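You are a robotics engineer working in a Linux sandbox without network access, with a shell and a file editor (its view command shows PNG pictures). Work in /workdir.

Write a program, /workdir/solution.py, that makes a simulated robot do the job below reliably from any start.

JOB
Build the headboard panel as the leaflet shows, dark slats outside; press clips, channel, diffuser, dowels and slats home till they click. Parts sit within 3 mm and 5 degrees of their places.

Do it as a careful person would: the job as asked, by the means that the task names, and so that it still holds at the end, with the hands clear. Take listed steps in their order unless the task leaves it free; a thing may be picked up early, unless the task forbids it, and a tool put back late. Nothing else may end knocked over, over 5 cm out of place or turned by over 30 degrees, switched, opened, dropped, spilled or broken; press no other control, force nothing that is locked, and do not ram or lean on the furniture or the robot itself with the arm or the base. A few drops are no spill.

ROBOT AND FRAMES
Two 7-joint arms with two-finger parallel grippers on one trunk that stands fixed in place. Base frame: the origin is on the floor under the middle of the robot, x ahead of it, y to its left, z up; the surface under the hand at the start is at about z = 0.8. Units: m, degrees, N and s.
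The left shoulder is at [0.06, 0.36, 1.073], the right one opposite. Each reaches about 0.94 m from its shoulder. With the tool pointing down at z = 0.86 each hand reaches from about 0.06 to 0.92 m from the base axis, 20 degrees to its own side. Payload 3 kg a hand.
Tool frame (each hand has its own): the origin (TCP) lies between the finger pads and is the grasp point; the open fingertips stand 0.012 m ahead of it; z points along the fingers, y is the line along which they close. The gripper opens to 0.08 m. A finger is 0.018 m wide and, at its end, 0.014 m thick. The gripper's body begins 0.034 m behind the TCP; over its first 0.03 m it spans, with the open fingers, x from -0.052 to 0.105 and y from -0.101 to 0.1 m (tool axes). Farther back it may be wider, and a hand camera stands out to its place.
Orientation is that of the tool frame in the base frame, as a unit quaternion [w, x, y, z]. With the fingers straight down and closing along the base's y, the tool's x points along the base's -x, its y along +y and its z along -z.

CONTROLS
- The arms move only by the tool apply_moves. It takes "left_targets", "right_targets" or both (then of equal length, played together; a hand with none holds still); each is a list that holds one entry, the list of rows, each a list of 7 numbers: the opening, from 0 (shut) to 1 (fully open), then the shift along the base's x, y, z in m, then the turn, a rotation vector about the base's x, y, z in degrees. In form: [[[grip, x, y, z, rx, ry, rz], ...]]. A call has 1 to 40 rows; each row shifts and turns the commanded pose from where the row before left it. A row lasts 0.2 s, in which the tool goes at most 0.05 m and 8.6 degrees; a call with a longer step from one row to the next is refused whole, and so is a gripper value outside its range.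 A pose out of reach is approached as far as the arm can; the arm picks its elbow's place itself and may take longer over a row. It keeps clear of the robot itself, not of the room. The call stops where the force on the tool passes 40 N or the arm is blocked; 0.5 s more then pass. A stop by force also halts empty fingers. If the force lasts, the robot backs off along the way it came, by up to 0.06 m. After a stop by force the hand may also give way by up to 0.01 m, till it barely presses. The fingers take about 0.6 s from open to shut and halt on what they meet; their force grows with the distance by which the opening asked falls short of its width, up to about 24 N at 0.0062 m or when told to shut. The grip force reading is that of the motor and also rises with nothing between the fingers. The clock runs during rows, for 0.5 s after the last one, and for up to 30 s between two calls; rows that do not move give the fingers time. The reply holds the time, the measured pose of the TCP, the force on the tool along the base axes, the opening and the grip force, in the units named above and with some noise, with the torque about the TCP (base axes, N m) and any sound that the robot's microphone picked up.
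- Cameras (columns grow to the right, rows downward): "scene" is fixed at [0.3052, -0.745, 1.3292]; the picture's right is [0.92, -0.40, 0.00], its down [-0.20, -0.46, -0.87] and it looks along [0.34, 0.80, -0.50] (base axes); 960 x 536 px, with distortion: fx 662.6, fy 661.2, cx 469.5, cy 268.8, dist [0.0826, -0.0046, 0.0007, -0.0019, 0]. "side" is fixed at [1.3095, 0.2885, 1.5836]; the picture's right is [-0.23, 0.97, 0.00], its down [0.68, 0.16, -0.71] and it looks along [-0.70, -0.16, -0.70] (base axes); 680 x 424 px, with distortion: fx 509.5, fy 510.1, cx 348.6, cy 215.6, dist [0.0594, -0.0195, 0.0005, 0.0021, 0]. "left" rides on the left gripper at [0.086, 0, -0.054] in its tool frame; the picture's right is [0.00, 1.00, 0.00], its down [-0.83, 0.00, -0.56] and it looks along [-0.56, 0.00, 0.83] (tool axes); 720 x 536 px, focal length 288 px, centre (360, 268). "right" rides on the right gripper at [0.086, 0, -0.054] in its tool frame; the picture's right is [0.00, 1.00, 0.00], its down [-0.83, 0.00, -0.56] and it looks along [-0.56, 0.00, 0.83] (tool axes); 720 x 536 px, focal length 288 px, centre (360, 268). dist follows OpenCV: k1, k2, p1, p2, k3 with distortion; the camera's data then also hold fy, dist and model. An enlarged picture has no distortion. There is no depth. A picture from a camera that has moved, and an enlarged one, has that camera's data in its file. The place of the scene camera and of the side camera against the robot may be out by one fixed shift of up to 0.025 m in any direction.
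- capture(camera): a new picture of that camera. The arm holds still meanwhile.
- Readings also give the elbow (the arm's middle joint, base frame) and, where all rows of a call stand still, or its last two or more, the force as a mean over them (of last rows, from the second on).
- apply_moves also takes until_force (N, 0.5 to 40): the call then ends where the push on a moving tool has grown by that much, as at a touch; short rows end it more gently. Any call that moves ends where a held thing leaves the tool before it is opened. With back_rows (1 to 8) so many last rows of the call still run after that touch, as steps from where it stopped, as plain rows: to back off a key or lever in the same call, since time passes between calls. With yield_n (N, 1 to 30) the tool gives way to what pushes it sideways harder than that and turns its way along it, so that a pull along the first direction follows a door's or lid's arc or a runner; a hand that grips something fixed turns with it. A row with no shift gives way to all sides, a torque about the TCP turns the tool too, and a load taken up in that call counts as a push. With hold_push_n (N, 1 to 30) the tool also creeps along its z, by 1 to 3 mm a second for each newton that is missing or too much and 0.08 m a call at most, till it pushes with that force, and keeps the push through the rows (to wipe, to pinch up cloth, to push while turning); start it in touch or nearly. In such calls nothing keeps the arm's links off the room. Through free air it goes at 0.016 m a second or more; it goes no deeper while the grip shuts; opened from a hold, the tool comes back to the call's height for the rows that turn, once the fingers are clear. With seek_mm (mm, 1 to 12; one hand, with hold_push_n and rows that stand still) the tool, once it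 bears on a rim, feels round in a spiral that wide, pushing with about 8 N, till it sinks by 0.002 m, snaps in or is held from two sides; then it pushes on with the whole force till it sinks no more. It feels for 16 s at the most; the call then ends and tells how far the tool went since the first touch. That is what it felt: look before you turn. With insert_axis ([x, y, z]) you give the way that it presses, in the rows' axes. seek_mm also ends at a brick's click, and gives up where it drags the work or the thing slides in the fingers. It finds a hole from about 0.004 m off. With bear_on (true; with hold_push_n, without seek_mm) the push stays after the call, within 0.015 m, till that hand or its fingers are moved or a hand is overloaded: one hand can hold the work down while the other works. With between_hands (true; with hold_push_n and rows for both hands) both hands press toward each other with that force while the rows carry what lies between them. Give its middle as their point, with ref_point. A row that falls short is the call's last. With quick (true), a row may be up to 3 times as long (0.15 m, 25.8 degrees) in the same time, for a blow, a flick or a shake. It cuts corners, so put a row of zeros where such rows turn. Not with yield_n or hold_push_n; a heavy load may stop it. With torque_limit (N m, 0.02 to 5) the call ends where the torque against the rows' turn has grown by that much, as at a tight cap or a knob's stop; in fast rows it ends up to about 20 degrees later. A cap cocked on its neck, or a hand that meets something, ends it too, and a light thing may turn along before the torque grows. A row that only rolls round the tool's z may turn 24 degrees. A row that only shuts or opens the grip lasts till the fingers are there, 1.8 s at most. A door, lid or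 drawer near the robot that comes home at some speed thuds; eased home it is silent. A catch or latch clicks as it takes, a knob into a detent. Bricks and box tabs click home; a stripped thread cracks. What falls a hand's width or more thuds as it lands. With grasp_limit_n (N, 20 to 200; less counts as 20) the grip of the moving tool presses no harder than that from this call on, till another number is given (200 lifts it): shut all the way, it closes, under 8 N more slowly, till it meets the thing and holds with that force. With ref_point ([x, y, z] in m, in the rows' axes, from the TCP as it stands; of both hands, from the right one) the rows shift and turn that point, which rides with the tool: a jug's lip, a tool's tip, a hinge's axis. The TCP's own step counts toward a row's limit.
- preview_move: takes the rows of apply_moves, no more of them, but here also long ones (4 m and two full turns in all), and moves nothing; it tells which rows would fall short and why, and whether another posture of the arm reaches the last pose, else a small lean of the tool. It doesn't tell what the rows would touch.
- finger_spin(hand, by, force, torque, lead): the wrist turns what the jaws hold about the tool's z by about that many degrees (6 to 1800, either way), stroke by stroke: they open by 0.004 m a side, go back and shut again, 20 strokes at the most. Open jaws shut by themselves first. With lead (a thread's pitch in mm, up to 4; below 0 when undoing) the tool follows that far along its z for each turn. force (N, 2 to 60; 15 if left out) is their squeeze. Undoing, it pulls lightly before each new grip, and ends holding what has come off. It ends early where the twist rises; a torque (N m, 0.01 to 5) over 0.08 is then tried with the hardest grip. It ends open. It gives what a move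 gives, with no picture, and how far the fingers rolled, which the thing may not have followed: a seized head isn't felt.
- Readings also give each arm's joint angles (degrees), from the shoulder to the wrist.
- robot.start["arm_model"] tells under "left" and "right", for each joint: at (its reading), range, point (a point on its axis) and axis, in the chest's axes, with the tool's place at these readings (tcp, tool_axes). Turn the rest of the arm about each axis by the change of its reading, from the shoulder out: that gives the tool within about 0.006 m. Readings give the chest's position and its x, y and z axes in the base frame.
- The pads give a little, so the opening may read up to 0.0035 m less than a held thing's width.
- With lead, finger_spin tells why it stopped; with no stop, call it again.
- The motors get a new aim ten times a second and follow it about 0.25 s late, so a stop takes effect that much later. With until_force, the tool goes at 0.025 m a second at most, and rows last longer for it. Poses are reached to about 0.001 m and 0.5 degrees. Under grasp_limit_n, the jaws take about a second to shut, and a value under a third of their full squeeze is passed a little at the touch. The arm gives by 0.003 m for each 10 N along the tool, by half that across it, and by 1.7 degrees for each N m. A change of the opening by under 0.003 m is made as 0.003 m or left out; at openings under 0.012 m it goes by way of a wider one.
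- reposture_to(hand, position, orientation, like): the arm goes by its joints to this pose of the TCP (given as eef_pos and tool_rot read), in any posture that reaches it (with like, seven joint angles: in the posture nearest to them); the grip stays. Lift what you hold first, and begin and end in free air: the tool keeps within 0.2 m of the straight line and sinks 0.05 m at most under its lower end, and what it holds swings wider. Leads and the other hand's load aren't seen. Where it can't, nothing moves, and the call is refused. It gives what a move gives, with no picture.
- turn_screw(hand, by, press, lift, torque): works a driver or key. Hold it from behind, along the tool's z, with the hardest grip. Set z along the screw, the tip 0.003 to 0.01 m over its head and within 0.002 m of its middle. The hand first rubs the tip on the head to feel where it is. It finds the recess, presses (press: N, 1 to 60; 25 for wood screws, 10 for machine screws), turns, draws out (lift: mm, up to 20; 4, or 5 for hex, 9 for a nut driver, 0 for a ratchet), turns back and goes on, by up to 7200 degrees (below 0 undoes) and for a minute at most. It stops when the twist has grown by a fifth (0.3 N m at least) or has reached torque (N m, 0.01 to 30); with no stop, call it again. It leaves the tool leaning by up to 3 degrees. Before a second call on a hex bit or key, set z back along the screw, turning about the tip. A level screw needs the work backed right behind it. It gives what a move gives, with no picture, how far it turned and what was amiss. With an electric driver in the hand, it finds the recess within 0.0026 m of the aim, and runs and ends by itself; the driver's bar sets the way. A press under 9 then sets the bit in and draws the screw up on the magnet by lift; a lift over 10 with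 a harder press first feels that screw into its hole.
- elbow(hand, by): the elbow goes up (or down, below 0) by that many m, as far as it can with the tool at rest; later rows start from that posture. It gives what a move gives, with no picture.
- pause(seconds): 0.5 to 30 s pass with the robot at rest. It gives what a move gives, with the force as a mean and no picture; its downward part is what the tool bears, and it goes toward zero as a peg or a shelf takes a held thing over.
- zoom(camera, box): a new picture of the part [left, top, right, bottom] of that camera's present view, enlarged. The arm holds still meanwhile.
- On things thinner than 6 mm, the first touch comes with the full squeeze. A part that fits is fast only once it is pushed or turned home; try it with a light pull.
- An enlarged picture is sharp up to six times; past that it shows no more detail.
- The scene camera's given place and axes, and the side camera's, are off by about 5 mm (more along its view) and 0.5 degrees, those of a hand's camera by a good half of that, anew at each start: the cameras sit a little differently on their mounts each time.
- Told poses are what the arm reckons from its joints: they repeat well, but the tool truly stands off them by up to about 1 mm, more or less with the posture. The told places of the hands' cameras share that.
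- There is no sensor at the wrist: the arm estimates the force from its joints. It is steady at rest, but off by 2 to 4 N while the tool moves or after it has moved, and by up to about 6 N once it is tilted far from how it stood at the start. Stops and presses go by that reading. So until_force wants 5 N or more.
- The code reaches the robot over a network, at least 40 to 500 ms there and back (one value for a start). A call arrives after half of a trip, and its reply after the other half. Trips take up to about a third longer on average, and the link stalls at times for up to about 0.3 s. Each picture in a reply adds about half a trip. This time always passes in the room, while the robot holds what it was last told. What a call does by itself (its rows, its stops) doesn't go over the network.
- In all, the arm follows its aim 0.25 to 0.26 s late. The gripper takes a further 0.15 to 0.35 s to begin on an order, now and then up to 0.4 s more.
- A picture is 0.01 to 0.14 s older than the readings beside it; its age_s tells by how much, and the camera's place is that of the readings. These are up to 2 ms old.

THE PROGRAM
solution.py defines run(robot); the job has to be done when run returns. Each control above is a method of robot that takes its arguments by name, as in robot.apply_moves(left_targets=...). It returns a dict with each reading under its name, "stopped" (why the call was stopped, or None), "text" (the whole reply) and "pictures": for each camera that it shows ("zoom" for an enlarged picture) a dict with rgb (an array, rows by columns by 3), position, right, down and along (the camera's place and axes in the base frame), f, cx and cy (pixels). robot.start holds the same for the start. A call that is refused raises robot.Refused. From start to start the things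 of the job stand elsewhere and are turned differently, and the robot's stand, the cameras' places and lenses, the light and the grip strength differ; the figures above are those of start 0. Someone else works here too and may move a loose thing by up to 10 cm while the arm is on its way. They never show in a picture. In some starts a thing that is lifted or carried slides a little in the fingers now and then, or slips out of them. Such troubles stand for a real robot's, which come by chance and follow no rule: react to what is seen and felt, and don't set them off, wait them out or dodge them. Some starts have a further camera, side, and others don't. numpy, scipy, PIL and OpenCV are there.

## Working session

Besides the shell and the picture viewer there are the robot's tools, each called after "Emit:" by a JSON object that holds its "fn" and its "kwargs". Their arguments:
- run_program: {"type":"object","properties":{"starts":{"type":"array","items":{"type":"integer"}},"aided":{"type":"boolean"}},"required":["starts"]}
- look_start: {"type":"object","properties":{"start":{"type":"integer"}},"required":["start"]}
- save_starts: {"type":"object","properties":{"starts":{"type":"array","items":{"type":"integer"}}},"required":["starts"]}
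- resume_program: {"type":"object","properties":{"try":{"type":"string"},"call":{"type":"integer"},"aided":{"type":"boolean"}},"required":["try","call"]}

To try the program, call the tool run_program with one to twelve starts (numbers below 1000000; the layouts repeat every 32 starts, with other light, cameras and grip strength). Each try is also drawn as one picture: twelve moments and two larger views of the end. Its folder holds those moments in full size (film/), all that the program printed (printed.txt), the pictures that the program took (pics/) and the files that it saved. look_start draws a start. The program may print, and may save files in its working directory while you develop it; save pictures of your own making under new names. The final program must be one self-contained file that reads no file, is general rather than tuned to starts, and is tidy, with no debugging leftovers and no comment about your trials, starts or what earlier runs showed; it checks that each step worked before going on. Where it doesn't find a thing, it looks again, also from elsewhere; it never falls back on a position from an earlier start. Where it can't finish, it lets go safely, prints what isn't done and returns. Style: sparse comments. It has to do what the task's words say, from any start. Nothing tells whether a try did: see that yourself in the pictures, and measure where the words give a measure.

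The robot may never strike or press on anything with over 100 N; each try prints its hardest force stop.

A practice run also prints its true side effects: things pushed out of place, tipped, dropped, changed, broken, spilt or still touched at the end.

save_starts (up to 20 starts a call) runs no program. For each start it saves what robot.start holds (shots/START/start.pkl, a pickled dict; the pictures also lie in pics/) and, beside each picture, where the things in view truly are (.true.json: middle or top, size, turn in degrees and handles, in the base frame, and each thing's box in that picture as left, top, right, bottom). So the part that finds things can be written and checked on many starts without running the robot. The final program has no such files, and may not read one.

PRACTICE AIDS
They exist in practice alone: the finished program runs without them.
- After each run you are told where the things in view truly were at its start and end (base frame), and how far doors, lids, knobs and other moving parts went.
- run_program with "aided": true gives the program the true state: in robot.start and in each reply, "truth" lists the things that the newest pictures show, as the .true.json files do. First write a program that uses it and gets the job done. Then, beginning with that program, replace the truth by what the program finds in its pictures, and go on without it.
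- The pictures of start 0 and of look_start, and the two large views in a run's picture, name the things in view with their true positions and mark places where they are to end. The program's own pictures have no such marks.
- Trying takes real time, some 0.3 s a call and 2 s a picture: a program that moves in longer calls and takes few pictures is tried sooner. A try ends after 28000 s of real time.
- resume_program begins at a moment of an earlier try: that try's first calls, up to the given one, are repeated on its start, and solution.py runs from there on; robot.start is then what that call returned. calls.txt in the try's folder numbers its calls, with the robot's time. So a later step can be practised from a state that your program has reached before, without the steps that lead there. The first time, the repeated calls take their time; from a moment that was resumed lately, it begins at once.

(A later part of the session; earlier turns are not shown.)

```bash
cd /workdir; cat src/a_core.py src/c_hand.py; cat build.sh; cat spy.py
```

```text
"""Assembles the headboard panel: rails, clips, channel, diode bar, diffuser, dowels, slats."""
from collections import namedtuple
from itertools import compress, product

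import cv2
import numpy as np
from scipy import ndimage as ndi
from scipy.optimize import least_squares
from scipy.spatial.transform import Rotation

cv2.setNumThreads(1)

MM = 1e-3
UP = np.array([0.0, 0.0, 1.0])
DOWN = np.diag([-1.0, 1.0, -1.0])
TIP = 12.4 * MM
LENS = np.array([0.086, 0.0, -0.054])
LENS_AXES = np.array([[0, 1, 0], [-0.82682, 0, -0.56246], [-0.56246, 0, 0.82682]]).T
WIDTH, HEIGHT = 720, 536
# From the logarithms of red, green and blue to brightness, warmth and yellowness.
TONES = np.float32([[0, 1, -0.5], [1, 0, 1], [0, -1, -0.5]])


class Trouble(Exception):
    pass


def vec(*values):
    return np.array(values, float)


def unit(v):
    return v / np.maximum(np.linalg.norm(v, axis=-1, keepdims=True), 1e-12)


def turn(rotvec):
    return Rotation.from_rotvec(rotvec, degrees=True).as_matrix()


def rotvec(R):
    return Rotation.from_matrix(R).as_rotvec(degrees=True)


def rx(angle):
    return turn([angle, 0, 0])


def ry(angle):
    return turn([0, angle, 0])


def rz(angle):
    return turn([0, 0, angle])


def wrap(angle, period=360.0):
    return (angle + period / 2) % period - period / 2


def heading(v):
    return np.degrees(np.arctan2(v[1], v[0]))


def lattice(*ranges):
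    return np.stack(np.meshgrid(*ranges), -1).reshape(-1, len(ranges))


def steps(reach, step):
    return np.arange(-int(reach / step), int(reach / step) + 1) * step


class Pose:
    def __init__(self, p, R=np.eye(3)):
        self.p, self.R = np.array(p, float), np.array(R, float)

    def __matmul__(self, other):
        if isinstance(other, Pose):
            return Pose(self.p + self.R @ other.p, self.R @ other.R)
        return np.asarray(other) @ self.R.T + self.p

    def inv(self):
        return Pose(-self.R.T @ self.p, self.R.T)

    def moved(self, shift):
        return Pose(self.p + shift, self.R)

    @property
    def yaw(self):
        return heading(self.R[:, 0])


def downward(p, yaw=0.0, tilt=0.0):
    """Tool pose with the fingers down; a positive tilt lifts the camera."""
    return Pose(p, rz(yaw) @ ry(tilt) @ DOWN)


class View:
    """A hand camera's picture together with the pose of that hand."""

    def __init__(self, picture, tool, hand):
        self.rgb = picture["rgb"]
        self.f, self.centre = picture["f"], vec(picture["cx"], picture["cy"]) - 0.5
        self.tool, self.opening, self.neutral = tool, hand.width, hand.neutral
        self.camera = tool @ hand.mount
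        self.cache = {}

    def project(self, points):
        q = (points - self.camera.p) @ self.camera.R
        depth = np.maximum(q[..., 2], 1e-3)
        return self.centre + self.f * q[..., :2] / depth[..., None], depth

    def inside(self, uv, margin=2):
        return ((uv > margin) & (uv < vec(WIDTH, HEIGHT) - 1 - margin)).all(-1)

    def smooth(self, sigma):
        return cv2.GaussianBlur(self.rgb.astype(np.float32), (0, 0), sigma)

    def colours(self, uv, sigma=0.7):
        """The blurred picture's colours at these pixels."""
        key = round(max(float(sigma), 0.6), 1)
        if key not in self.cache:
            self.cache[key] = np.uint16(self.smooth(key) * 256)
        return sample(self.cache[key], uv) / np.float32(256)

    def likeness(self, shape, uv, shade=0.0):
        """How well the colours at these pixels suit the part, from 0 to 1, allowing for shade and burnt-out channels."""
        rgb = self.colours(uv)
        gaps = np.log(rgb + 4) - np.float32(self.neutral + shape.tone) @ np.linalg.inv(TONES)
        gaps = np.where(rgb > 247, gaps.max(-1, keepdims=True), gaps) @ TONES
        gaps[..., 0] -= np.clip(gaps[..., 0], -shade, min(shade, 0.2))
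        return np.exp(-0.1 * ((gaps / shape.spread) ** 2).sum(-1) ** 1.5)

    def strokes(self, radius):
        """Edge strength (up to 255) in eight directions, spread over the radius in pixels."""
        key = ("strokes", int(max(round(radius), 1)))
        if key not in self.cache:
            sigma = max(key[1] / 3, 1)
            a, b = edge_field(self.smooth(sigma), 0.1 / sigma ** 0.5)
            kernel = cv2.getStructuringElement(cv2.MORPH_ELLIPSE, (2 * key[1] + 1,) * 2)
            layers = (np.maximum(a * np.cos(t) + b * np.sin(t), 0) ** 3 / (a * a + b * b + 1e-6)
                      for t in np.arange(8, dtype=np.float32) * np.float32(np.pi / 4))
            self.cache[key] = np.array([cv2.GaussianBlur(cv2.dilate(np.uint8(m * 255 + 0.5), kernel), (0, 0), key[1] / 2) for m in layers])
        return self.cache[key]


def edge_field(rgb, faint):
    """Cosine and sine of twice the edges' direction, scaled by their strength (at most 1)."""
    root = np.sqrt(rgb + 4)
    du, dv = (cv2.Sobel(root, -1, *order, scale=1 / 8) for order in ((1, 0), (0, 1)))
    ones = np.ones(3, np.float32)
    a, b = (du * du - dv * dv) @ ones, 2 * (du * dv) @ ones
    scale = np.hypot(a, b) + faint ** 2
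    return a / scale, b / scale


def sample(image, uv):
    flat = uv.reshape(-1, 2).astype(np.float32)
    count = len(flat)
    flat = np.resize(flat, (count // 1024 + 1, 1024, 2))
    out = cv2.remap(image, flat, None, cv2.INTER_LINEAR, borderMode=cv2.BORDER_REPLICATE)
    return out.reshape((-1,) + image.shape[2:])[:count].reshape(uv.shape[:-1] + image.shape[2:])


def peaks(score, grid, least):
    """The grid's points where the score has a peak, the highest first."""
    tops = (score == ndi.maximum_filter(score, 15)) & (score > least)
    return grid[tops][np.argsort(-score[tops])]


def level_grid(low, high, step, z):
    xs, ys = np.arange(low[0], high[0], step), np.arange(low[1], high[1], step)
    return np.stack([*np.meshgrid(xs, ys, indexing="ij"), np.full((len(xs), len(ys)), z)], -1)


class Hand:
    """One arm; keeps track of its commanded pose and of its camera's mount."""
    snaps = 0

    def __init__(self, robot, name):
        self.robot, self.name = robot, name
        self.side = 1 if name == "left" else -1
        self.shoulder = vec(*robot.start["chest position"]) + robot.start["arm_model"][name]["point"][0]
        self.mount = Pose(LENS, LENS_AXES)
        self.grip, self.neutral, self.sunk = 1.0, np.zeros(3), 0.0
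        self.board = self.load = None
        self.read(robot.start)
        self.aim = self.pose

    def read(self, reply):
        w, x, y, z = reply[self.name + "_tool_rot"]
        self.pose = Pose(reply[self.name + "_eef_pos"], Rotation.from_quat([x, y, z, w]).as_matrix())
        self.width = reply[self.name + "_gripper_width"]
        self.force = vec(*reply[self.name + "_wrist_force"])
        self.joints = reply[self.name + "_joint angles"]
        self.stopped = reply["stopped"]
        Hand.snaps += "snap" in reply["text"].partition("heard")[2]

    def azimuth(self, p):
        return heading(p - self.shoulder)

    def roll_for(self, p, yaw):
        """Angle of the last joint with the fingers down at this place."""
        return self.side * (yaw - self.azimuth(p))

    @property
    def yaw(self):
        rough = self.azimuth(self.pose.p) + self.side * self.joints[6]
        return rough + wrap(heading(self.pose.R[:, 1]) - 90 - rough)

    def yaw_for(self, pose):
        """The pose's yaw, unwrapped into the last joint's range, or None."""
        for extra in (0, -360, 360):
            yaw = wrap(heading(pose.R[:, 1]) - 90) + extra
            if -198 < self.roll_for(pose.p, yaw) < 108:
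                return yaw
        return None

    def stretch(self, pose):
        """Distance from the shoulder to the wrist; the arm is straight at 0.719 m."""
        flange = pose.p - 0.207 * pose.R[:, 2] - self.shoulder
        along = flange @ pose.R[:, 2]
        return np.hypot(np.linalg.norm(flange - along * pose.R[:, 2]) - 0.088, along)

    def reaches(self, pose, limit=0.700):
        return self.stretch(pose) < limit and self.yaw_for(pose) is not None

    def rows_to(self, start, goal, step, yaw_change=0.0):
        swing = rotvec(goal.R @ (rz(yaw_change) @ start.R).T)
        count = int(max(1, np.ceil(np.linalg.norm(goal.p - start.p) / step),
                        np.ceil((abs(yaw_change) + np.linalg.norm(swing)) / 8)))
        rows, last = [], start.R
        for k in range(1, count + 1):
            R = rz(yaw_change * k / count) @ turn(rz(-yaw_change) @ swing * k / count) @ start.R
            rows.append([self.grip, *((goal.p - start.p) / count), *rotvec(R @ last.T)])
            last = R
        return rows

    def play(self, rows, **options):
        for first in range(0, len(rows), 40):
            part = [[float(v) for v in row] for row in rows[first:first + 40]]
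            self.read(self.robot.apply_moves(**{self.name + "_targets": [part]}, **options))
            if self.stopped:
                self.aim = self.pose
                return False
            for row in part:
                self.aim = Pose(self.aim.p + row[1:4], turn(row[4:]) @ self.aim.R)
        return True

    def go(self, *goals, step=0.045):
        """Moves along straight lines and comes to rest."""
        rows, start, yaw = [], self.aim, self.yaw
        for goal in goals:
            new_yaw = self.yaw_for(goal)
            change = 0.0 if new_yaw is None or abs(new_yaw - yaw) < 30 else new_yaw - yaw
            rows += self.rows_to(start, goal, step, change)
            start, yaw = goal, yaw if new_yaw is None else new_yaw
        if not self.play(rows + self.still(3)):
            raise Trouble("the %s arm was stopped: %s" % (self.name, self.stopped))
        if not self.is_at(goal, 2.5):
            self.aim = self.pose
            self.play(self.rows_to(self.aim, goal, 4 * MM) + self.still(2), until_force=8)
        if not self.is_at(goal, 4):
            raise Trouble("the %s arm falls short" % self.name)

    def still(self, count):
        return [[self.grip] + [0] * 6] * count

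    def is_at(self, goal, tolerance):
        """Whether the tool is within so many mm and degrees of the goal."""
        return max(np.linalg.norm(self.pose.p - goal.p) / MM, np.linalg.norm(rotvec(goal.R @ self.pose.R.T))) < tolerance

    def feel(self, goal, step=3 * MM, force=7):
        """Moves slowly and stops at a touch; tells whether the way was free."""
        return self.play(self.rows_to(self.aim, goal, step), until_force=force)

    def creep(self, goal, force=7):
        """Feels its way to the goal; as the force reading is rough, it gives up only at the second touch."""
        return self.feel(goal, force=force) or self.feel(goal, force=force) or self.is_at(goal, 2)

    def settle(self, goal, tolerance=0.25):
        """Nudges the arm till its reading is at the goal; the wrist moves in jerks, so a slight lean is left."""
        for _ in range(6):
            gap, twist = goal.p - self.pose.p, rotvec(goal.R @ self.pose.R.T)
            twist = twist * (abs(twist) > vec(0.8, 0.8, tolerance))
            if np.linalg.norm(gap * [1, 1, 0.3]) < tolerance * MM and not twist.any():
                break
            if not self.is_at(goal, 4) or not self.is_at(self.aim, 4):
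                break
            if not self.play([[self.grip, *gap * 0.7, *twist * 0.6]], until_force=9):
                break

    def push(self, force, moves=np.zeros((7, 6)), **options):
        """Presses down through the moves."""
        if self.pose.R[2, 2] > -0.998:
            options["insert_axis"] = [0.0, 0.0, -1.0]
        self.play([[self.grip, *move] for move in moves], hold_push_n=force, **options)
        self.aim, self.sunk = self.pose, 0.6 * MM * force

    def ease(self):
        """After a push the commanded pose lies deeper than the tool; one quick row takes that back."""
        if self.sunk:
            self.play([[self.grip, *(UP * self.sunk), 0, 0, 0]] + self.still(2))
            self.aim, self.sunk = self.pose, 0.0

    def within_reach(self, pose):
        """The pose, drawn toward the shoulder if the arm is too short for it."""
        return pose.moved(unit((self.shoulder - pose.p) * [1, 1, 0]) * max(self.stretch(pose) - 0.70, 0))

    @property
    def inward(self):
        """The way against which the arm drifts when it presses down."""
        return unit((self.shoulder - self.pose.p) * [1, 1, 0])

    @property
    def holds(self):
        return self.grip == 0 and self.width > 3 * MM

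    def repose(self, goal, leaning=False):
        """Goes to the pose by the joints, with the elbow up."""
        azimuth = -self.side * self.azimuth(goal.p)
        wrist = [65, 48, azimuth - 140] if leaning else [0, 50, self.roll_for(goal.p, self.yaw_for(goal))]
        x, y, z, w = Rotation.from_matrix(goal.R).as_quat()
        self.read(self.robot.reposture_to(hand=self.name, position=goal.p.tolist(), orientation=[w, x, y, z],
                                          like=[float(v) for v in (azimuth, 15, 0, 120, *wrist)]))
        self.aim = goal if self.is_at(goal, 2) else self.pose
        if self.stopped:
            raise Trouble("the %s arm was stopped: %s" % (self.name, self.stopped))

    def wait(self, seconds=0.5):
        self.read(self.robot.pause(seconds=seconds))

    def set_opening(self, width):
        self.grip = float(np.clip(width / 0.08, 0, 1))
        self.play(self.still(4))

    def look(self, points=None, margin=0.0):
        """A picture, enlarged round the given points."""
        box = None
        if points is not None:
            camera = self.pose @ self.mount
            q = (np.reshape(points, (-1, 3)) - camera.p) @ camera.R
            depth = np.maximum(q[:, 2:], 0.02)
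            uv, pad = vec(WIDTH, HEIGHT) / 2 + 288.1 * q[:, :2] / depth, 288.1 * margin / depth
            low = np.clip((uv - pad).min(0), 0, [WIDTH, HEIGHT])
            high = np.clip((uv + pad).max(0), 0, [WIDTH, HEIGHT])
            share = max(((high - low) / [WIDTH, HEIGHT]).max(), 1 / 6)
            if share < 0.9:
                size = share * vec(WIDTH, HEIGHT)
                corner = np.clip((low + high - size) / 2, 0, vec(WIDTH, HEIGHT) - size)
                box = [float(v) for v in (*corner, *(corner + size))]
        if box is None:
            picture = self.robot.capture(camera=self.name)["pictures"][self.name]
        else:
            picture = self.robot.zoom(camera=self.name, box=box)["pictures"]["zoom"]
        axes = np.array([picture["right"], picture["down"], picture["along"]]).T
        view = View(picture, Pose(self.pose.p, Rotation.from_matrix(axes @ LENS_AXES.T).as_matrix()), self)
        seen(self, view)  # DEV
        return view


#!/bin/bash
# build.sh: dev build (with spy.py); build.sh final: strips the DEV lines
cd /workdir
if [ "$1" = final ]; then cat src/[a-y]_*.py | sed -E 's/^( +)  ([^ ].*)  # DEV2$/\1\2/' | grep -v '# DEV$' > solution.py
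else cat src/[a-y]_*.py spy.py "$@" > solution.py; fi
python3 -m py_compile solution.py


import pickle, os, time, traceback, glob
np.set_printoptions(suppress=True, precision=1, linewidth=200)
LOG = None
CALLS = [0]
META = []
def log(*a):
    global LOG
    if LOG is None: LOG = open('log.txt', 'w', buffering=1)
    print('%4d' % CALLS[0], *a, file=LOG)
def show(p): return '%s yaw %.1f rv %s' % (np.round(p.p * 1e3, 1), p.yaw, np.round(rotvec(rz(-p.yaw) @ p.R)[:2], 1))
def seen(h, v):
    with open('views.pkl', 'ab') as f:
        pickle.dump(dict(call=CALLS[0], hand=h.name, f=v.f, cx=v.centre[0] + .5, cy=v.centre[1] + .5, tp=v.tool.p, tR=v.tool.R, op=v.opening, mp=h.mount.p, mR=h.mount.R, neutral=h.neutral,
                         board=None if h.board is None else (h.board.p, h.board.R), load=None if h.load is None else (h.load.shape.name, h.load.pose.p, h.load.pose.R)), f)
class Spy:
    def __init__(s, robot):
        s.r = robot; s.Refused = robot.Refused; s.start = robot.start; s.f = open('trace.txt', 'w', buffering=1)
        if 'arm_model' not in s.start: s.start['arm_model'] = pickle.load(open('/workdir/shots/2/start.pkl', 'rb'))['arm_model']
    def __getattr__(s, n):
        def call(**k):
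            try: r = getattr(s.r, n)(**k)
            except s.Refused as e:
                print(CALLS[0], n, 'REFUSED', e, file=s.f); raise
            CALLS[0] += 1
            if n not in ('capture', 'zoom'):
                h = k.get('hand') or ('left' if 'left_targets' in k else 'right')
                who = '/'.join(f.name for f in traceback.extract_stack()[-5:-1])
                extra = [l for l in r['text'].split('\n') if not l.startswith(('left', 'right', 'chest', 'clock', 'stops so'))]
                print(CALLS[0], 't%.0f cpu%.0f' % (r['clock'], time.process_time()), who, h[0], np.array(r[h + '_eef_pos']) * 1e3, 'F', np.array(r[h + '_wrist_force']), 'w%.1f' % (r[h + '_gripper_width'] * 1e3),
                      np.round(r[h + '_joint angles'], 2 if 'settle' in who else 0).tolist(), {a: b for a, b in k.items() if a in ('until_force', 'hold_push_n', 'seek_mm')} or '', extra or '', file=s.f)
            return r
        return call
NAMES = {s.name: s for s in (RACK, RAIL, PALE, DARK, BAR, DIFFUSER, CHANNEL, DOWEL, CLIP)}
def _t(ts): return [(t.shape.name, t.pose.p, t.pose.R, t.worth) for t in ts]
_advance = Job.advance
def advance(job, shape, homes):
    pickle.dump(dict(call=CALLS[0], loose=_t(job.loose), placed=_t(job.placed), wanted={s.name: n for s, n in job.wanted.items()}, board=(job.board.p, job.board.R),
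                     hands=[(h.mount.p, h.mount.R, h.board.p, h.board.R, h.neutral, h.grip, h.aim.p, h.aim.R) for h in job.hands]), open('state_%04d.pkl' % CALLS[0], 'wb'))
    log('--- advance', shape.name, len(homes), 'cpu %.0f' % time.process_time())
    return _advance(job, shape, homes)
Job.advance = advance
def load_state(job, f):
    S = pickle.load(open(f, 'rb')); T = lambda l: [Thing(NAMES[n], Pose(p, R), w) for n, p, R, w in l]
    job.loose, job.placed, job.wanted, job.board = T(S['loose']), T(S['placed']), {NAMES[n]: c for n, c in S['wanted'].items()}, Pose(*S['board'])
    for h, c in zip(job.hands, S['hands']):
        h.mount, h.board, h.neutral, h.grip, h.aim = Pose(*c[:2]), Pose(*c[2:4]), c[4], c[5], Pose(*c[6:])
    return S
def restore(job):
    if job.robot.start['clock'] < .5: return False
    words = open('/workdir/resume.txt').read().split()
    CALLS[0] = load_state(job, words[0])['call']; job.stale = 'stale' in words
    return True
TROUBLES = [0]
def give_up(limit=14):
    TROUBLES[0] += 1
    if TROUBLES[0] >= limit: raise Trouble('DEV LIMIT')
```

```bash
cd /workdir; cat src/d_board.py src/f_job.py; cat tb.py brink.py rv.py
```

```text
RINGS = MM * np.array([[x, y, 0] for x in (-60, 60) for y in (-104, -52, 52, 104)], float)

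RING_EDGES = Shape("rings", (240, 250, 0), [], holes=[(x, y, 7.8, 0, 0) for x, y, _ in RINGS / MM])


def ring_map(view, grid, step):
    radius = np.hypot(*np.mgrid[-12:13, -12:13]) * step
    size = int(10.5 * MM / step)
    template = (abs(radius - 6.7 * MM) < 1.2 * MM).astype(np.float32)[12 - size:13 + size, 12 - size:13 + size]
    uv = view.project(grid)[0]
    rgb = view.colours(uv) * view.inside(uv)[..., None]
    warm = np.pad(rgb[..., 0] - 0.6 * rgb[..., 2], size, mode="edge").astype(np.float32)
    return cv2.matchTemplate(warm, template, cv2.TM_CCOEFF_NORMED)


def find_board(view):
    """Rough pose of the board from the pattern of its eight ringed holes."""
    z, step = 0.827, 1.0 * MM
    grid = level_grid((0.25, -0.45), (0.95, 0.45), step, z)
    spots = peaks(ring_map(view, grid, step), grid, 0.45)[:40] @ [1, 1j, 0]
    pattern, best = RINGS @ [1, 1j, 0], (5, None, None)
    for a in spots:
        for b in spots:
            for i, j in ((0, 2), (1, 3), (4, 6), (5, 7)):
                scale = (b - a) / (pattern[j] - pattern[i])
                if 0.85 < abs(scale) < 1.15 and scale.real > 0:
                    gaps = abs(a + (pattern - pattern[i])[:, None] * scale - spots).min(1)
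                    votes = np.clip(1 - (gaps / (6 * MM)) ** 2, 0, 1).sum()
                    if votes > best[0]:
                        best = (votes, a - pattern[i] * scale, scale)
    if best[1] is None:
        return None
    _, middle, scale = best
    eye = view.camera.p
    return Pose(eye + (vec(middle.real, middle.imag, z) - eye) / abs(scale), rz(np.angle(scale, deg=True)))


def find_ring(view, guess, search=8 * MM):
    """Pixel of a ring's centre, from its outer edge, or None."""
    step, half = 0.9 * MM, search + 10 * MM
    if not view.inside(view.project(guess)[0]):
        return None
    grid = level_grid(guess - half, guess + half, step, guess[2])
    score = ring_map(view, grid, step) * (np.linalg.norm(grid - guess, axis=-1) < search)
    if score.max() < 0.5:
        return None
    centre = grid.reshape(-1, 3)[score.argmax()]
    angles = np.linspace(0, 2 * np.pi, 48, endpoint=False)
    out = np.stack([np.cos(angles), np.sin(angles), 0 * angles], -1)
    radii = np.arange(6.3, 10.0, 0.05) * MM
    terms = np.c_[out[:, :2], np.ones(48)]
    for _ in range(3):
        uv = view.project(centre + out[:, None] * radii[:, None])[0]
        if not view.inside(uv).all():
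            return None
        fall = -np.diff(ndi.gaussian_filter1d(view.colours(uv)[..., 0], 4, axis=1), axis=1)
        fall = np.maximum(fall - 0.5 * fall.max(1, keepdims=True), 0) + 1e-9
        edge = fall @ (radii[1:] + radii[:-1]) / 2 / fall.sum(1)
        fit = np.linalg.lstsq(terms, edge, rcond=None)[0]
        centre = centre + [fit[0], fit[1], 0]
    return view.project(centre)[0] if np.std(edge - terms @ fit) < 0.25 * MM else None


def finger_edges(opening):
    """Edges of the fingertips on their faces toward the camera, in the tool frame."""
    points, along = [], []
    for s in (-1, 1):
        for y in (9.25, 14.2):
            points += [(9, s * (opening / 2 / MM + y), z) for z in np.linspace(-4, 7, 8)]
            along += [(0, 0, 1)] * 8
        points += [(9, s * (opening / 2 / MM + y), 9.57) for y in np.linspace(10.2, 13, 8)]
        along += [(0, 1, 0)] * 8
    return MM * np.array(points), np.array(along, float)


def solve_mount(board, board_views, finger_views):
    """Camera mount and board pose that explain the rings and the fingertips in the pictures."""
    rings = []
    for view in board_views:
        found = [(ring, find_ring(view, board @ ring, 14 * MM)) for ring in RINGS]
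        found = [pair for pair in found if pair[1] is not None]
        if len(found) >= 4:
            rings.append((view, *map(np.array, zip(*found))))
    if len(rings) < 4:
        raise Trouble("the board's holes are not seen well enough")
    tips = []

    def errors(x):
        mount = Pose(LENS + x[:3] * MM, turn(x[3:6]) @ LENS_AXES)
        pose = Pose(board.p + x[6:9] * MM, turn(x[9:]) @ board.R)
        for view in board_views + finger_views:
            view.camera = view.tool @ mount
        out = []
        for view, points, pixels in rings:
            uv, depth = view.project(pose @ points)
            out.append(((uv - pixels) * depth[:, None] / view.f / MM).ravel())
        for view, points, pixels, normal, weight in tips:
            uv, depth = view.project(points)
            out.append(((uv - pixels) * normal).sum(1) * weight * depth / view.f / MM)
        return np.concatenate(out)

    x = least_squares(errors, np.zeros(12)).x
    for reach in (2.0, 1.0, 0.5):
        errors(x)
        tips = []
        for view in finger_views:
            points, along = finger_edges(view.opening)
            points = view.tool @ points
            tips.append((view, points, *seek_edges(view, points, along @ view.tool.R.T, reach * MM)))
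        x = least_squares(errors, x, loss="soft_l1", f_scale=0.2).x
    spread = np.median(abs(errors(x)))
    return (Pose(LENS + x[:3] * MM, turn(x[3:6]) @ LENS_AXES),
            Pose(board.p + x[6:9] * MM, rz(x[11]) @ board.R), spread)


def calibrate(hand):
    """Finds the board with this hand and measures how its camera truly sits."""
    s, board = hand.side, None
    for x, y in ((0.48, 0.06), (0.56, 0.12), (0.42, 0.0), (0.58, 0.0)):
        hand.go(downward((x, s * y, 1.10)))
        board = find_board(hand.look())
        if board is not None:
            break
    else:
        raise Trouble("the board is not found")
    views, tips = [], []
    for shift, yaw, tilt in (((-.03, 0, .17), 0, 0), ((0, s * .03, .15), -s * 70, 0), ((-.03, s * .03, .15), s * 50, 0),
                             ((-.05, s * .04, .13), 0, -22), ((-.06, s * .05, .14), 0, 15), ((-.05, s * .04, .10), 0, 0)):
        hand.go(hand.within_reach(downward(board.p + shift, yaw, tilt)))
        views.append(hand.look(board @ RINGS, 0.025))
    for opening in (0.03, 0.07):
        hand.set_opening(opening)
        hand.wait()
        tips.append(hand.look(hand.pose @ finger_edges(opening)[0], 0.012))
    hand.set_opening(0.08)
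    hand.mount, hand.board, spread = solve_mount(board, views, tips)
    log("calib", hand.name, show(hand.board), "%.2f" % spread)  # DEV
    if spread > 0.3:
        raise Trouble("the %s camera cannot be calibrated" % hand.name)


from rv import *
from brink import board_of
import time
def scene(s):
    b=board_of(s); job=Job(FakeRobot()); job.board=Pose(b)
    for h in job.hands: h.board=job.board
    job.placed=[Thing(sh,h) for sh,hs in STEPS[:5] for h in hs]
    job.loose=[Thing(RACK,job.board@Pose(MM*vec(-115,280,-13),rz(90)))]
    for t in truth(s):
        if 'dowel' in t['name']:
            R=rz(t['yaw']+90); 
            if R[0,0]<0: R=rz(180)@R
            job.loose.append(Thing(DOWEL,Pose(t['centre'],R@ry(t['tilt']-90))))
    return job
def descr(job,plan):
    s,h,t,g,d=plan; q=t.pose.inv()@g.tool; sw=wrap(g.tool.yaw-t.pose.yaw,180)
    kind='len' if abs(sw)>45 else 'crs'
    return '%s %s %s off %.1f/%.1f sw %.0f depth %.1f margin %.1f tilt %.0f score %.1f%s'%(h.name[0],kind,'direct' if d else 'move',q.p[0]/MM,q.p[1]/MM,wrap(sw,90),(TIP-q.p[2])/MM,g.margin/MM,tilt_of(g.tool),s,' SCOOP' if g.width is None and (kind=='crs' or g.opening>.042) else '')
if __name__=='__main__':
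  for s in map(int,sys.argv[1:]):
    job=scene(s); homes=STEPS[5][1]
    todo=[t for t in job.loose if t.shape.rod and (job.board.inv()@t.pose.p)[0]<-.135]
    print('==',s)
    while todo:
        plan=job.choose(todo,homes)
        if plan is None:
            for t in todo:
                w,h,m,tool,shift=job.choose_slide([t]); print('  NONE',show(job.board.inv()@t.pose),'slide',round(w,2),h and shift/MM)
            break
        t=plan[2]; todo.remove(t); job.loose.remove(t)
        p=job.board.inv()@t.pose
        if p.p[0]<-.146: print('  ',np.round(p.p/MM),'a%.0f'%(90-abs(wrap(p.yaw,180))),descr(job,plan))
from dev import *
def board_of(s):
    T=truth(s); c=[]
    for t in T:
        p=np.array(t['centre'][:2])
        for name,offs in (('rail',((0,-.345),(0,-.4))),('diode',((.035,-.237),)),('light channel',((.035,-.185),)),('diffuser',((.035,-.289),))):
            if name in t['name']:
                for o in offs:
                    b=p-o; r=np.array([.04+round((b[0]-.04)/.05)*.05,round(b[1]/.05)*.05])
                    if abs(b-r).max()<.0015: c.append(tuple(r.round(3)))
    return np.array([*max(set(c),key=c.count),.827])
if __name__=='__main__':
  for s in range(int(sys.argv[1]),int(sys.argv[2])):
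    b=board_of(s); out=[]
    for t in truth(s):
        p=(np.array(t['centre'])-b)*1e3
        if 'dowel' in t['name'] and p[0]<-128:
            al=abs(wrap(t['yaw'],180)); gap=-150-(p[0]+15*np.sin(np.radians(al))*np.sin(np.radians(t['tilt']))+5*np.cos(np.radians(al)))
            out.append('(%.0f %.0f %.0f a%.0f%s gap%.0f)'%(*p,al,'' if t['tilt']>87 else ' TILT%d'%t['tilt'],gap))
        if 'clip' in t['name'] and p[0]<-140: out.append('clip(%.0f %.0f %.0f)'%tuple(p))
    print(s,b[:2],*out)
from dev import *
from PIL import Image
def rundir(r):
    return r if '/' in r else sorted(glob.glob('/workdir/runs/*'+r))[-1]
def metas(r):
    out=[]
    with open(rundir(r)+'/views.pkl','rb') as f:
        while True:
            try: out.append(pickle.load(f))
            except EOFError: break
    fs=sorted((f for f in glob.glob(rundir(r)+'/pics/*.png') if not os.path.basename(f).startswith('000_')),key=lambda f:int(os.path.basename(f).split('_')[0]))
    for d,f in zip(out[::-1],fs[::-1]): d['file']=f
    return out
def getview(r,d,off=0):
    d=dict(d); d['rgb']=np.array(Image.open(d['file']).convert('RGB'))
    v=unpack(d); v.neutral=d['neutral']; v.call=d['call']
    v.board=None if d['board'] is None else Pose(*d['board'])
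    v.load=None if d['load'] is None else Thing(NAMES[d['load'][0]],Pose(*d['load'][1:]))
    return v
def views(r,a,b=None,off=0):
    return [getview(r,d,off) for d in metas(r) if a<=d['call']<=(b or a)]
def save(ims,cols=2,name='m.png',w=720):
    ims=[cv2.resize(i,(w,int(w*ims[0].shape[0]/ims[0].shape[1])),interpolation=cv2.INTER_AREA) for i in ims]
    while len(ims)%cols: ims.append(ims[0]*0)
    Image.fromarray(np.vstack([np.hstack(ims[i:i+cols]) for i in range(0,len(ims),cols)])).save('/workdir/'+name)
def logpose(r,call,word='inspect'):
    line=[l for l in open(rundir(r)+'/log.txt') if l.startswith('%4d %s'%(call,word))][0]
    p=vec(*map(float,line.split('[')[1].split(']')[0].split()))*MM; yaw=float(line.split('yaw')[1].split()[0]); rv_=[float(x) for x in line.split('[')[2].split(']')[0].split()]
    return Pose(p,rz(yaw)@turn(rv_+[0]))
class FakeRobot:
    Refused=KeyError
    def __init__(s): s.start=pickle.load(open('/workdir/shots/2/start.pkl','rb'))
def offjob(r,call):
    job=Job(FakeRobot()); load_state(job,rundir(r)+'/state_%04d.pkl'%call)
    for h in job.hands: h.pose=h.aim
    return job
def openhomes(job,shape):
    return [h for s,hs in STEPS if s is shape for h in hs if not any(np.allclose(t.pose.p,h.p) for t in job.placed)]
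```

```bash
cd /workdir; python3 brink.py 0 24; cat src/e_find.py
```

```text
0 [0.69 0.05] clip(-165 -132 -19) (-133 475 -22 a75 gap-33) (-158 190 -16 a37 gap-4) (-142 251 -13 a14 gap-16) (-164 -34 -22 a16 gap5)
1 [ 0.69 -0.05] clip(-147 -175 -10) (-142 409 -13 a38 gap-21) (-168 320 -22 a35 gap5) (-148 148 -13 a74 gap-18)
2 [0.54 0.  ] clip(-158 -331 -13) (-147 327 -13 a85 gap-18) (-162 364 -22 a12 gap4) (-172 116 -22 a1 gap17)
3 [0.69 0.1 ] clip(-158 -126 -13) (-165 191 -22 a37 gap2) (-167 370 -22 a50 gap2)
4 [ 0.69 -0.1 ] clip(-156 -214 -12) (-146 406 -13 a4 gap-10) (-169 392 -22 a40 gap6) (-165 -16 -22 a35 gap2) (-160 196 -17 a30 TILT68 gap-1) (-162 332 -22 a7 gap5)
5 [ 0.59 -0.05] (-161 298 -22 a11 gap3) (-144 188 -13 a58 gap-21) (-145 158 -13 a85 gap-20) (-172 -82 -22 a64 gap6)
6 [0.69 0.  ] clip(-162 -174 -16) (-151 443 -22 a63 gap-15) (-142 122 -13 a24 gap-19) (-146 76 -13 a56 gap-19) (-165 333 -22 a5 gap9)
7 [ 0.49 -0.05] (-141 484 -22 a10 gap-17) (-155 -21 -15 a24 gap-5)
8 [ 0.64 -0.05] (-166 257 -22 a61 gap0) (-170 232 -22 a65 gap4) (-174 271 -22 a65 gap8) (-158 65 -22 a11 gap0)
9 [ 0.69 -0.05] clip(-145 -182 -10) (-134 402 -13 a1 gap-21) (-146 206 -13 a38 gap-17) (-171 382 -22 a79 gap5) (-160 241 -22 a6 gap3) (-173 -28 -22 a63 gap7)
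10 [0.54 0.1 ] (-169 333 -22 a39 gap6) (-146 26 -13 a73 gap-20) (-140 232 -13 a39 gap-23) (-161 -151 -18 a44 gap-2)
11 [0.49 0.05] (-145 483 -22 a50 gap-20) (-141 349 -13 a21 gap-19) (-148 426 -13 a46 gap-16) (-177 176 -22 a24 gap16) (-138 190 -13 a25 gap-23) (-145 -39 -13 a14 gap-13)
12 [0.54 0.  ] (-145 475 -22 a73 gap-21) (-162 399 -22 a7 gap5) (-141 -93 -13 a5 gap-15) (-172 37 -22 a54 gap7)
13 [0.64 0.05] (-170 408 -22 a32 gap8) (-170 295 -22 a10 gap12) (-143 269 -13 a16 gap-16) (-175 204 -22 a49 gap10) (-141 165 -13 a32 gap-21)
14 [ 0.64 -0.05] (-156 436 -22 a72 gap-10) (-138 103 -13 a15 gap-21) (-160 95 -22 a2 gap4)
15 [0.64 0.05] (-147 367 -13 a24 gap-14) (-168 365 -22 a32 gap6) (-163 141 -22 a8 gap6) (-141 -28 -13 a65 gap-25)
16 [0.54 0.  ] (-167 324 -22 a76 gap1) (-161 93 -22 a1 gap6) (-163 13 -22 a35 gap0)
17 [ 0.69 -0.05] (-173 221 -22 a58 gap8) (-163 276 -22 a35 gap0) (-170 206 -22 a52 gap5)
18 [0.64 0.  ] clip(-149 -214 -10) (-148 364 -13 a32 gap-14) (-144 468 -22 a69 gap-22) (-173 340 -22 a10 gap15) (-162 419 -18 a49 TILT70 gap-2)
19 [0.69 0.05] clip(-159 -264 -14) (-155 305 -15 a12 gap-3) (-137 228 -13 a23 gap-23) (-146 190 -13 a54 gap-19)
20 [0.64 0.05] (-164 200 -22 a1 gap9) (-162 288 -22 a26 gap1) (-141 -34 -13 a67 gap-25)
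21 [ 0.54 -0.05] clip(-157 -263 -13) (-152 442 -22 a42 gap-12) (-141 -37 -13 a50 gap-24) (-164 41 -22 a25 gap3) (-142 258 -13 a35 gap-21)
22 [ 0.64 -0.05] clip(-157 -295 -13) (-144 213 -13 a71 gap-22) (-154 -20 -15 a28 TILT54 gap-6) (-145 26 -13 a87 gap-20)
23 [0.64 0.  ] (-134 357 -13 a6 gap-23) (-141 300 -13 a32 gap-21) (-143 227 -13 a59 gap-22) (-165 155 -22 a43 gap1)
MAT, TABLE = -18 * MM, -27 * MM
AREA = vec(-0.2, -0.66), vec(0.28, 0.70)


def mat_tone(views, board):
    """Colour of the mat, which serves as the camera's grey card."""
    grid = level_grid((-0.14, -0.42), (0.13, 0.42), 5 * MM, MAT).reshape(-1, 3)
    points = board @ grid[abs(grid[:, 1]) > 0.15]
    rgb = np.concatenate([v.colours(v.project(points[in_sight(v, points)])[0]) for v in views])
    found = np.log(rgb + 4) @ TONES
    return np.median(found[found[:, 1] < np.percentile(found[:, 1], 40)], 0)


def plan_view(views, grid, layers):
    """Mean over the pictures of what layers(view, pixels) gives on a level grid; steep views count most."""
    total, weights = np.zeros(grid.shape, np.float32), np.full(grid.shape[:2], 1e-3, np.float32)
    coarse = grid[::8, ::8]
    for view in views:
        seen = in_sight(view, coarse.reshape(-1, 3)).reshape(coarse.shape[:2])
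        seen = ndi.binary_erosion(seen, border_value=1) * unit(view.camera.p - coarse)[..., 2] ** 6
        weight = np.kron(np.float32(seen), np.ones((8, 8), np.float32))[:len(grid), :grid.shape[1]]
        for box in ndi.find_objects(np.uint8(weight > 0)):
            total[box] += np.dstack(layers(view, view.project(grid[box])[0])) * weight[box][..., None]
            weights[box] += weight[box]
    return total / weights[..., None]


def outlines(maps, length, width, angles):
    """Places (row, column, angle) where a rectangle's edges and colour show, the best first."""
    rows, columns = np.nonzero(cv2.blur(maps[..., 2], (int(width),) * 2) > 0.25)
    if not len(rows):
        return []
    spots, found = np.c_[columns, rows].astype(float), []
    half_length, half_width = int(round(length / 2)), int(round(width / 2))
    for angle in angles:
        c, s = np.cos(np.radians(angle)), np.sin(np.radians(angle))
        axes = np.array([[s, c], [c, -s]])
        low, high = (spots @ axes.T).min(0) - width, (spots @ axes.T).max(0) + width
        a, b, colour = cv2.split(cv2.warpAffine(maps, np.c_[axes, -low], tuple(np.int32(high - low))))
        lengthwise = a * np.float32(c * c - s * s) - b * np.float32(2 * c * s)
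        sides = cv2.blur(lengthwise, (2 * half_length + 1, 1))
        ends = cv2.blur(-lengthwise, (1, 2 * half_width - 1))
        left, right = np.roll(sides, half_width, 0), np.roll(sides, -half_width, 0)
        score = np.minimum(left, right) + 0.3 * (left + right + np.roll(ends, half_length, 1) + np.roll(ends, -half_length, 1))
        score = (score + 0.5) * cv2.blur(colour, (2 * half_length - 1, 2 * half_width - 1))
        for v, u in np.argwhere((score == cv2.dilate(score, np.ones((2 * half_width + 1,) * 2))) & (score > 0.4)):
            found.append((score[v, u], *((vec(u, v) + low) @ axes)[::-1], angle))
    return sorted(found, reverse=True)


def colour_share(shape, pose, views, others, shade):
    pose, size = as_it_lies(shape, pose)
    top = {DOWEL: 0, CLIP: -6 * MM}.get(shape, size[2] / 2)
    points = pose @ np.array([[x * size[0], y * size[1], top] for x in np.linspace(-.42, .42, 12) for y in (-.25, .25)])
    found = np.concatenate([view.likeness(shape, view.project(points[in_sight(view, points, others)])[0], shade)
                            for view in views])
    return found.sum() / (len(found) + 1)


def proposals(shape, views, board, base, others, roll=0):
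    """Poses where the part may lie on this level, the likeliest first."""
    step, turn_step = (1.25 * MM, 15) if shape.rod else (2 * MM, 3)
    size = abs(rx(roll) @ shape.size)
    grid = board @ level_grid(AREA[0], AREA[1] - (0.07 * shape.rod, 0), step, base + size[2] * (0.6 if shape.rod else 1))
    maps = plan_view(views, grid, lambda v, uv: [*edge_field(v.colours(uv, 1), 0.15), v.likeness(shape, uv)])
    for thing in others:
        maps[..., 2][thing.covers(grid)] = 0
    poses = []
    for score, row, column, angle in outlines(maps, *size[:2] / step, range(0, 180, turn_step)):
        pose = board @ Pose([*(AREA[0] + step * vec(row, column)), base + size[2] / 2], rz(angle) @ rx(roll))
        if all(np.linalg.norm((pose.p - p.p) @ p.R / shape.size) > 0.4 or abs(wrap(pose.yaw - p.yaw, 180)) > 3 * turn_step
               for p in poses):
            poses.append(pose)
        if len(poses) > 30:
            break
    return poses


def clip_proposals(views, board, base, others):
    """Small grey things with edges in all directions."""
    def layers(view, uv):
        a, b = edge_field(view.smooth(1), 0.15)
        return cv2.split(sample(np.dstack([a, b, np.hypot(a, b)]), uv) * view.likeness(CLIP, uv)[..., None].astype(np.float32))

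    grid = board @ level_grid(AREA[0], (0.17, AREA[1][1]), 1.5 * MM, base + 8 * MM)
    maps = plan_view(views, grid, layers)
    for thing in others:
        maps[thing.covers(grid, 2 * MM)] = 0
    a, b, strength = cv2.split(cv2.GaussianBlur(maps, (0, 0), 5))
    return [Pose(p, board.R) for p in peaks(strength - np.hypot(a, b), grid, 0.25)]


def upright_proposals(views, board, base, others):
    """Places where the top of a standing dowel shows."""
    grid = board @ level_grid(*AREA, 1.5 * MM, base + DOWEL.size[0])
    colour = plan_view(views, grid, lambda view, uv: [view.likeness(DOWEL, uv, 0.2)] * 3)[..., 0]
    score = ndi.gaussian_filter(colour, 1.5) - ndi.gaussian_filter(colour, 4)
    for thing in others:
        score[thing.covers(grid, 2 * MM)] = 0
    return [Pose(p - UP * DOWEL.size[0] / 2, ry(90)) for p in peaks(score, grid, 0.2)]


def near(things, pose, distance):
    return [t for t in things if t.covers(pose.p, distance) or t.shape.name == "table"]


def best_views(shape, pose, views, others, count=4):
    points = as_it_lies(shape, pose)[0] @ (shape.corners * [0.9, 0.5, 0] + UP * shape.size[2] * 0.3)
    worth = [in_sight(v, points, others).mean() * unit(v.camera.p - pose.p)[2] ** 2 for v in views]
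    return [views[k] for k in np.argsort(worth)[::-1][:count] if worth[k] > 0.25 * max(worth)]


def scan(shape, poses, shifts, views, blur, others=(), count=1):
    """The best of all poses and shifts; at most one for each pose."""
    scores = np.array([support(shape, pose, views, blur, shifts, others) for pose in poses])
    return [poses[k].moved(shifts[scores[k].argmax()]) for k in np.argsort(-scores.max(1))[:count]]


def merit(shape, pose, views, others, blur, shade=0.3):
    return support(shape, pose, views, blur, others=others)[0] * min(colour_share(shape, pose, views, others, shade) / 0.65, 1)


def clip_poses(p):
    """A clip at this place in all the ways in which it may rest."""
    rests = [rz(yaw) @ R for R, span in ((rx(0), 180), (rx(180), 180), (ry(90), 360), (rx(90), 360)) for yaw in range(0, span, 15)]
    return [Pose(p, R) for R in rests + [ry(tilt) @ R for tilt in (-55, -38, -20, 30) for R in rests[:12]]]


def floor_under(pose, things):
    return max(t.top for t in things if t.shape.name == "table" or t.covers(pose.p) and (
        t.shape.name in ("board", "mat") or t.shape.long and t.top < pose.p[2] - 2 * MM))


def best_fit(shape, fits, views, others, blur):
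    """The fit that the pictures bear out best, with its merit; lying flat is preferred where it suits them too."""
    def trust(pose):
        if shape is CLIP and any(t.distance(pose @ (0.7 * shape.corners)).min() < 0 for t in others):
            return 0.7
        if shape.long and pose.R[2, 2] < 0.95:
            return 0.92 if as_it_lies(shape, pose)[0].R[2, 2] > 0.98 else 0.86
        return 1.0

    pose, worth = max(((p, merit(shape, p, views, others, blur) * trust(p)) for p in fits), key=lambda pair: pair[1])
    if shape.rod and worth < 0.7:
        upright = Pose([*pose.p[:2], floor_under(pose, others) + shape.size[0] / 2], ry(90))
        upright = scan(shape, [upright], MM * lattice(steps(21, 1.5), steps(21, 1.5), (0,)), views, 1.2 * MM, others)[0]
        upright = fit_pose(shape, upright, views, (2, 1, 0.6), (1, 3, 3, 0.01, 0.5, 0.5), others)[0]
        if merit(shape, upright, views, others, blur) > worth:
            return upright, merit(shape, upright, views, others, blur)
    lying, size = as_it_lies(shape, pose)
    flat = Pose([*pose.p[:2], floor_under(pose, others) + size[2] / 2], rz(pose.yaw) @ lying.R.T @ pose.R)
    if abs(flat.p[2] - pose.p[2]) < 4 * MM and (abs(pose.R[2, 0]) < 0.2 if shape.rod else lying.R[2, 2] > 0.96):
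        flat = fit_pose(shape, flat, views, (2, 1, 0.6), (3, 3, 0.03, 0.01, 0.01, 3), others)[0]
        flat_worth = merit(shape, flat, views, others, blur) * trust(flat)
        if flat_worth > worth - 0.04:
            return flat, max(worth, flat_worth)
    if shape.rod and abs(pose.R[2, 0]) < 0.7:
        ends = (pose @ Pose([x, 0, 0]) for x in (-13 * MM, 13 * MM))
        pose = pose.moved(UP * np.clip(max(floor_under(end, others) + 4.5 * MM - end.p[2] for end in ends), 0, 3 * MM))
    return pose, worth


def which_way_up(shape, pose, views, others, blur):
    """The best fit of a long part that may have rolled over, or may lean on something."""
    lying, size = as_it_lies(shape, pose)
    fits, span = [pose], 180 if shape.reversible else 360
    for roll in range(0, span, 90):
        rolled = Pose(pose.p + UP * (abs(rx(roll) @ shape.size)[2] - size[2]) / 2, lying.R @ rx(roll))
        rolled = scan(shape, [rolled], MM * lattice(steps(2, 1), steps(5, 0.5), (0,)) @ lying.R.T, views, 1.2 * blur, others)[0]
        fits.append(fit_pose(shape, rolled, views, (1.2, 0.6), (3, 3, 0.03, 0.01, 0.01, 3), others)[0])
    base = level_frame(pose.R[:, 0])
    leaning = [Pose(pose.p, base @ rx(roll)) for roll in range(-60, span - 60, 15) if 20 < roll % 90 < 70]
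    for guess in scan(shape, leaning, MM * lattice((0,), steps(9, 1.5), steps(12, 1.5)) @ base.T, views, MM, others, 3):
        fits.append(fit_pose(shape, guess, views, (2.5, 1.2, 0.8), (5, 4, 4, 3, 3, 2), others)[0])
    return best_fit(shape, fits, views, others, blur)


def refine(shape, pose, views, others):
    """The pose fitted to the survey's pictures, and how well they bear it out."""
    others = near(others, pose, shape.size[0] / 2 + 0.03)
    views = best_views(shape, pose, views, others)
    if len(views) < 2:
        return pose, 0.0
    if shape is CLIP:
        tries = scan(CLIP, clip_poses(pose.p), MM * lattice(steps(12, 2), steps(12, 2), (-9, -4.5, 0)), views, 1.2 * MM, count=7)
    else:
        turns = lattice(steps(10, 5), steps(28, 14)) if shape.rod else lattice(steps(1.2, 1.2), (0,))
        tries = [Pose(pose.p, rz(yaw) @ pose.R @ ry(pitch)) for yaw, pitch in turns]
        shifts = MM * lattice(steps(6, 2), steps(3, 1.5), steps(6, 2)) @ as_it_lies(shape, pose)[0].R.T
        tries = scan(shape, tries, shifts, views, 1.5 * MM, others, 1 + 2 * shape.rod)
    slack = {DOWEL: (5, 5, 5, 0.01, 15, 10), CLIP: (3, 3, 3, 8, 8, 8)}.get(shape, (5, 5, 5, 4, 4, 3))
    pose, worth = best_fit(shape, [fit_pose(shape, p, views, (3, 1.5, 1), slack, others)[0] for p in tries], views, others, MM)
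    return which_way_up(shape, pose, views, others, MM) if shape.long and pose.R[2, 2] < 0.9 and worth > 0.25 else (pose, worth)


def refine_close(shape, pose, views, others):
    """The pose fitted to close pictures, and how well they bear it out."""
    slack = {DOWEL: (5, 5, 5, 0.01, 15, 10), CLIP: (3, 3, 3, 8, 8, 8)}.get(shape, (5, 5, 5, 8, 4, 3))
    turns = lattice((0,), steps(32, 8)) if shape.rod else lattice(steps(8, 8), steps(1, 1) * (8 if shape is CLIP else 1))
    axes = as_it_lies(shape, pose)[0].R
    tries = [Pose(pose.p, axes @ rx(roll) @ rz(yaw) @ axes.T @ pose.R) for roll, yaw in turns]
    tries = [pose] + scan(shape, tries, MM * lattice(steps(8, 1.3), steps(6, 1.3), steps(6, 1.3)) @ axes.T, views, MM, others, 2)
    if shape is CLIP:
        tries += scan(CLIP, clip_poses(pose.p), MM * lattice(steps(12, 1.5), steps(12, 1.5), steps(4, 2)), views, 1.2 * MM, count=8)
    fits = [fit_pose(shape, p, views, (2.5, 1.2, 0.6), slack, others)[0] for p in tries]
    pose, worth = best_fit(shape, fits, views, others, 0.4 * MM)
    return which_way_up(shape, pose, views, others, 0.4 * MM) if shape.long else (pose, worth)


def refine_held(shape, held, view):
    """The part's pose between the pads, where it may have slid or pivoted, and how well the picture bears it out."""
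    shifts = MM * lattice(steps(45 if shape.long else 9, 1), (0,), steps(8, 1)) @ view.tool.R.T
    pivots = [view.tool @ Pose([0, 0, 0], ry(angle)) @ held for angle in (steps(12, 1.5) if shape.long else steps(24, 6))]
    slack = (3, 0.5, 3, 0.01, 4, 0.5) if shape.rod else (3, 0.5, 2, 0.7, 3, 0.5)
    tries = [view.tool @ held] + scan(shape, pivots, shifts, [view], 0.7 * MM, count=2)
    if shape.rod:
        tries += scan(shape, pivots, shifts / 3, [view], 0.7 * MM, count=2)
    fits = [fit_pose(shape, p, [view], (1.5, 0.8, 0.5), slack) for p in tries]
    merits = [quality ** 2 if shape.rod else support(shape, p, [view], 0.35 * MM)[0] for p, quality in fits]
    doubts = [0.03 * (k > 0) + np.linalg.norm((p.p - tries[0].p) @ view.tool.R * (20 if shape.rod else vec(1, 0, 12)))
              for k, (p, _) in enumerate(fits)]
    best = np.argmax(np.subtract(merits, doubts))
    return view.tool.inv() @ fits[best][0], merits[best]


def refine_placed(shape, home, view, others):
    """The pose of a part that should be in its home, and how well the picture bears it out."""
    shifts = MM * lattice(steps(6 if shape is BAR else 1, 1), (0,), np.arange(0, 10))
    slack = (4, 0.5, 0.5, 0.01, 2, 2) if shape.rod else (2 if shape.long else 0.5, 0.5, 4, 1, 2, 0.5)
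    tries = [home] + scan(shape, [home], shifts, [view], 0.5 * MM, others)
    fits = [fit_pose(shape, p, [view], (1.5, 0.8), slack, others)[0] for p in tries]
    merits = [merit(shape, p, [view], others, 0.4 * MM, 1.2) for p in fits]
    best = np.argmax(merits + vec(0.03, 0))
    return fits[best], merits[best]


def is_jig(shape, pose, others):
    """Whether a block of the jig, which has a dowel's size and colour, may have been taken for one."""
    return shape.rod and any(t.shape.name == "jig" and t.covers(pose.p, 2 * MM) for t in others)


def find_loose(views, board, fixed, wanted, earlier=(), mirages=(), upset=None):
    """The loose things in the survey's pictures, so many of each shape as are wanted; known mirages rank last.

    What is missing or may have been upset is also sought on its side, or on top of other things.
    """
    things = []
    for shape in (RACK, RAIL, PALE, DARK, BAR, DIFFUSER, DOWEL, CHANNEL, CLIP):
        found = []
        usual = [(base, min(base, MAT) if shape.rod else base, 0) for base in (MAT, TABLE, 0.0, 0.02)]
        odd = [(base, base, 90) for base in (MAT, 0.0, TABLE)] if shape.long else [(z, z, 0) for z in MM * vec(-8, 2, 20, 29)]
        for k, (base, floor, roll) in enumerate(usual + odd):
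            if sum(worth > (0.72 if k < len(usual) or shape is upset else 0) for _, worth in found) >= wanted[shape]:
                break
            above = [t for t in fixed + things if t.top > board.p[2] + floor + 3 * MM
                     and t.shape.name not in ("mat", "board" if base >= 0 else "")]
            guesses = (clip_proposals(views, board, base, above) if shape is CLIP
                       else proposals(shape, views, board, base, above, roll))[:wanted[shape] + 4]
            if shape is DOWEL:
                guesses += upright_proposals(views, board, base, above)[:wanted[shape] + 2]
            if shape is DOWEL and base == MAT:
                guesses += [t.pose @ Pose([x, 0, 10 * MM], ry(90)) for t in things if t.shape is RACK for x in RACK.holes[:, 0]]
            for guess in [t.pose for t in earlier if t.shape is shape and not k] + guesses:
                if sum(worth > 0.78 for _, worth in found) < wanted[shape]:
                    pose, worth = refine(shape, guess, views, fixed + things)
                    doubt = 0.15 * any(t.shape is shape and np.linalg.norm(t.pose.p - pose.p) < 0.012 for t in mirages)
                    doubt += 0.05 * (abs(pose.R[2, 0]) > 0.85) + 0.15 * is_jig(shape, pose, fixed)
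                    found = distinct(shape, found + [(pose, max(worth - doubt, min(worth, 0.64 - doubt / 20)))], fixed + things)
        things += [Thing(shape, pose, worth) for pose, worth in found[:wanted[shape]]]
    return things


def distinct(shape, found, others):
    """The good finds, without those that share their room with a better one."""
    kept = []
    for pose, worth in sorted(found, key=lambda pair: -pair[1]):
        core = pose @ (np.linspace(-0.4, 0.4, 9)[:, None] * vec(shape.size[0], 0, 0))
        rivals = [t for t in others if t.shape is not RACK or abs(pose.R[2, 0]) < 0.9] + [Thing(shape, p) for p, _ in kept]
        afloat = shape.rod and min(t.distance(core).min() for t in others) > 10 * MM
        if worth > 0.62 and not afloat and all(np.mean(t.distance(core) < 2 * MM) < 0.35 for t in rivals):
            kept.append((pose, worth))
    return kept


def fixtures():
    """The board with its pins and studs, the jig's corners, the mat and the table."""
    boxes = [("board", 0, 0, -9, 240, 250, 18), ("mat", -5, 0, -22.5, 290, 862, 9), ("table", 400, 0, -77, 1200, 2400, 100)]
    for x, y in lattice((-1, 1), (-1, 1)):
        boxes += [("jig", 111 * x, 131 * y, -15, 40, 10, 6), ("jig", 126 * x, 111 * y, -15, 10, 30, 6),
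                  ("pin", 108 * x, 78 * y, 8, 6, 6, 16)]
    boxes += [("stud", x, 0, 2, 6, 6, 4) for x in (-55, 55)]
    return [Thing(Shape(name, box[3:]), Pose(MM * vec(*box[:3]))) for name, *box in boxes]
```

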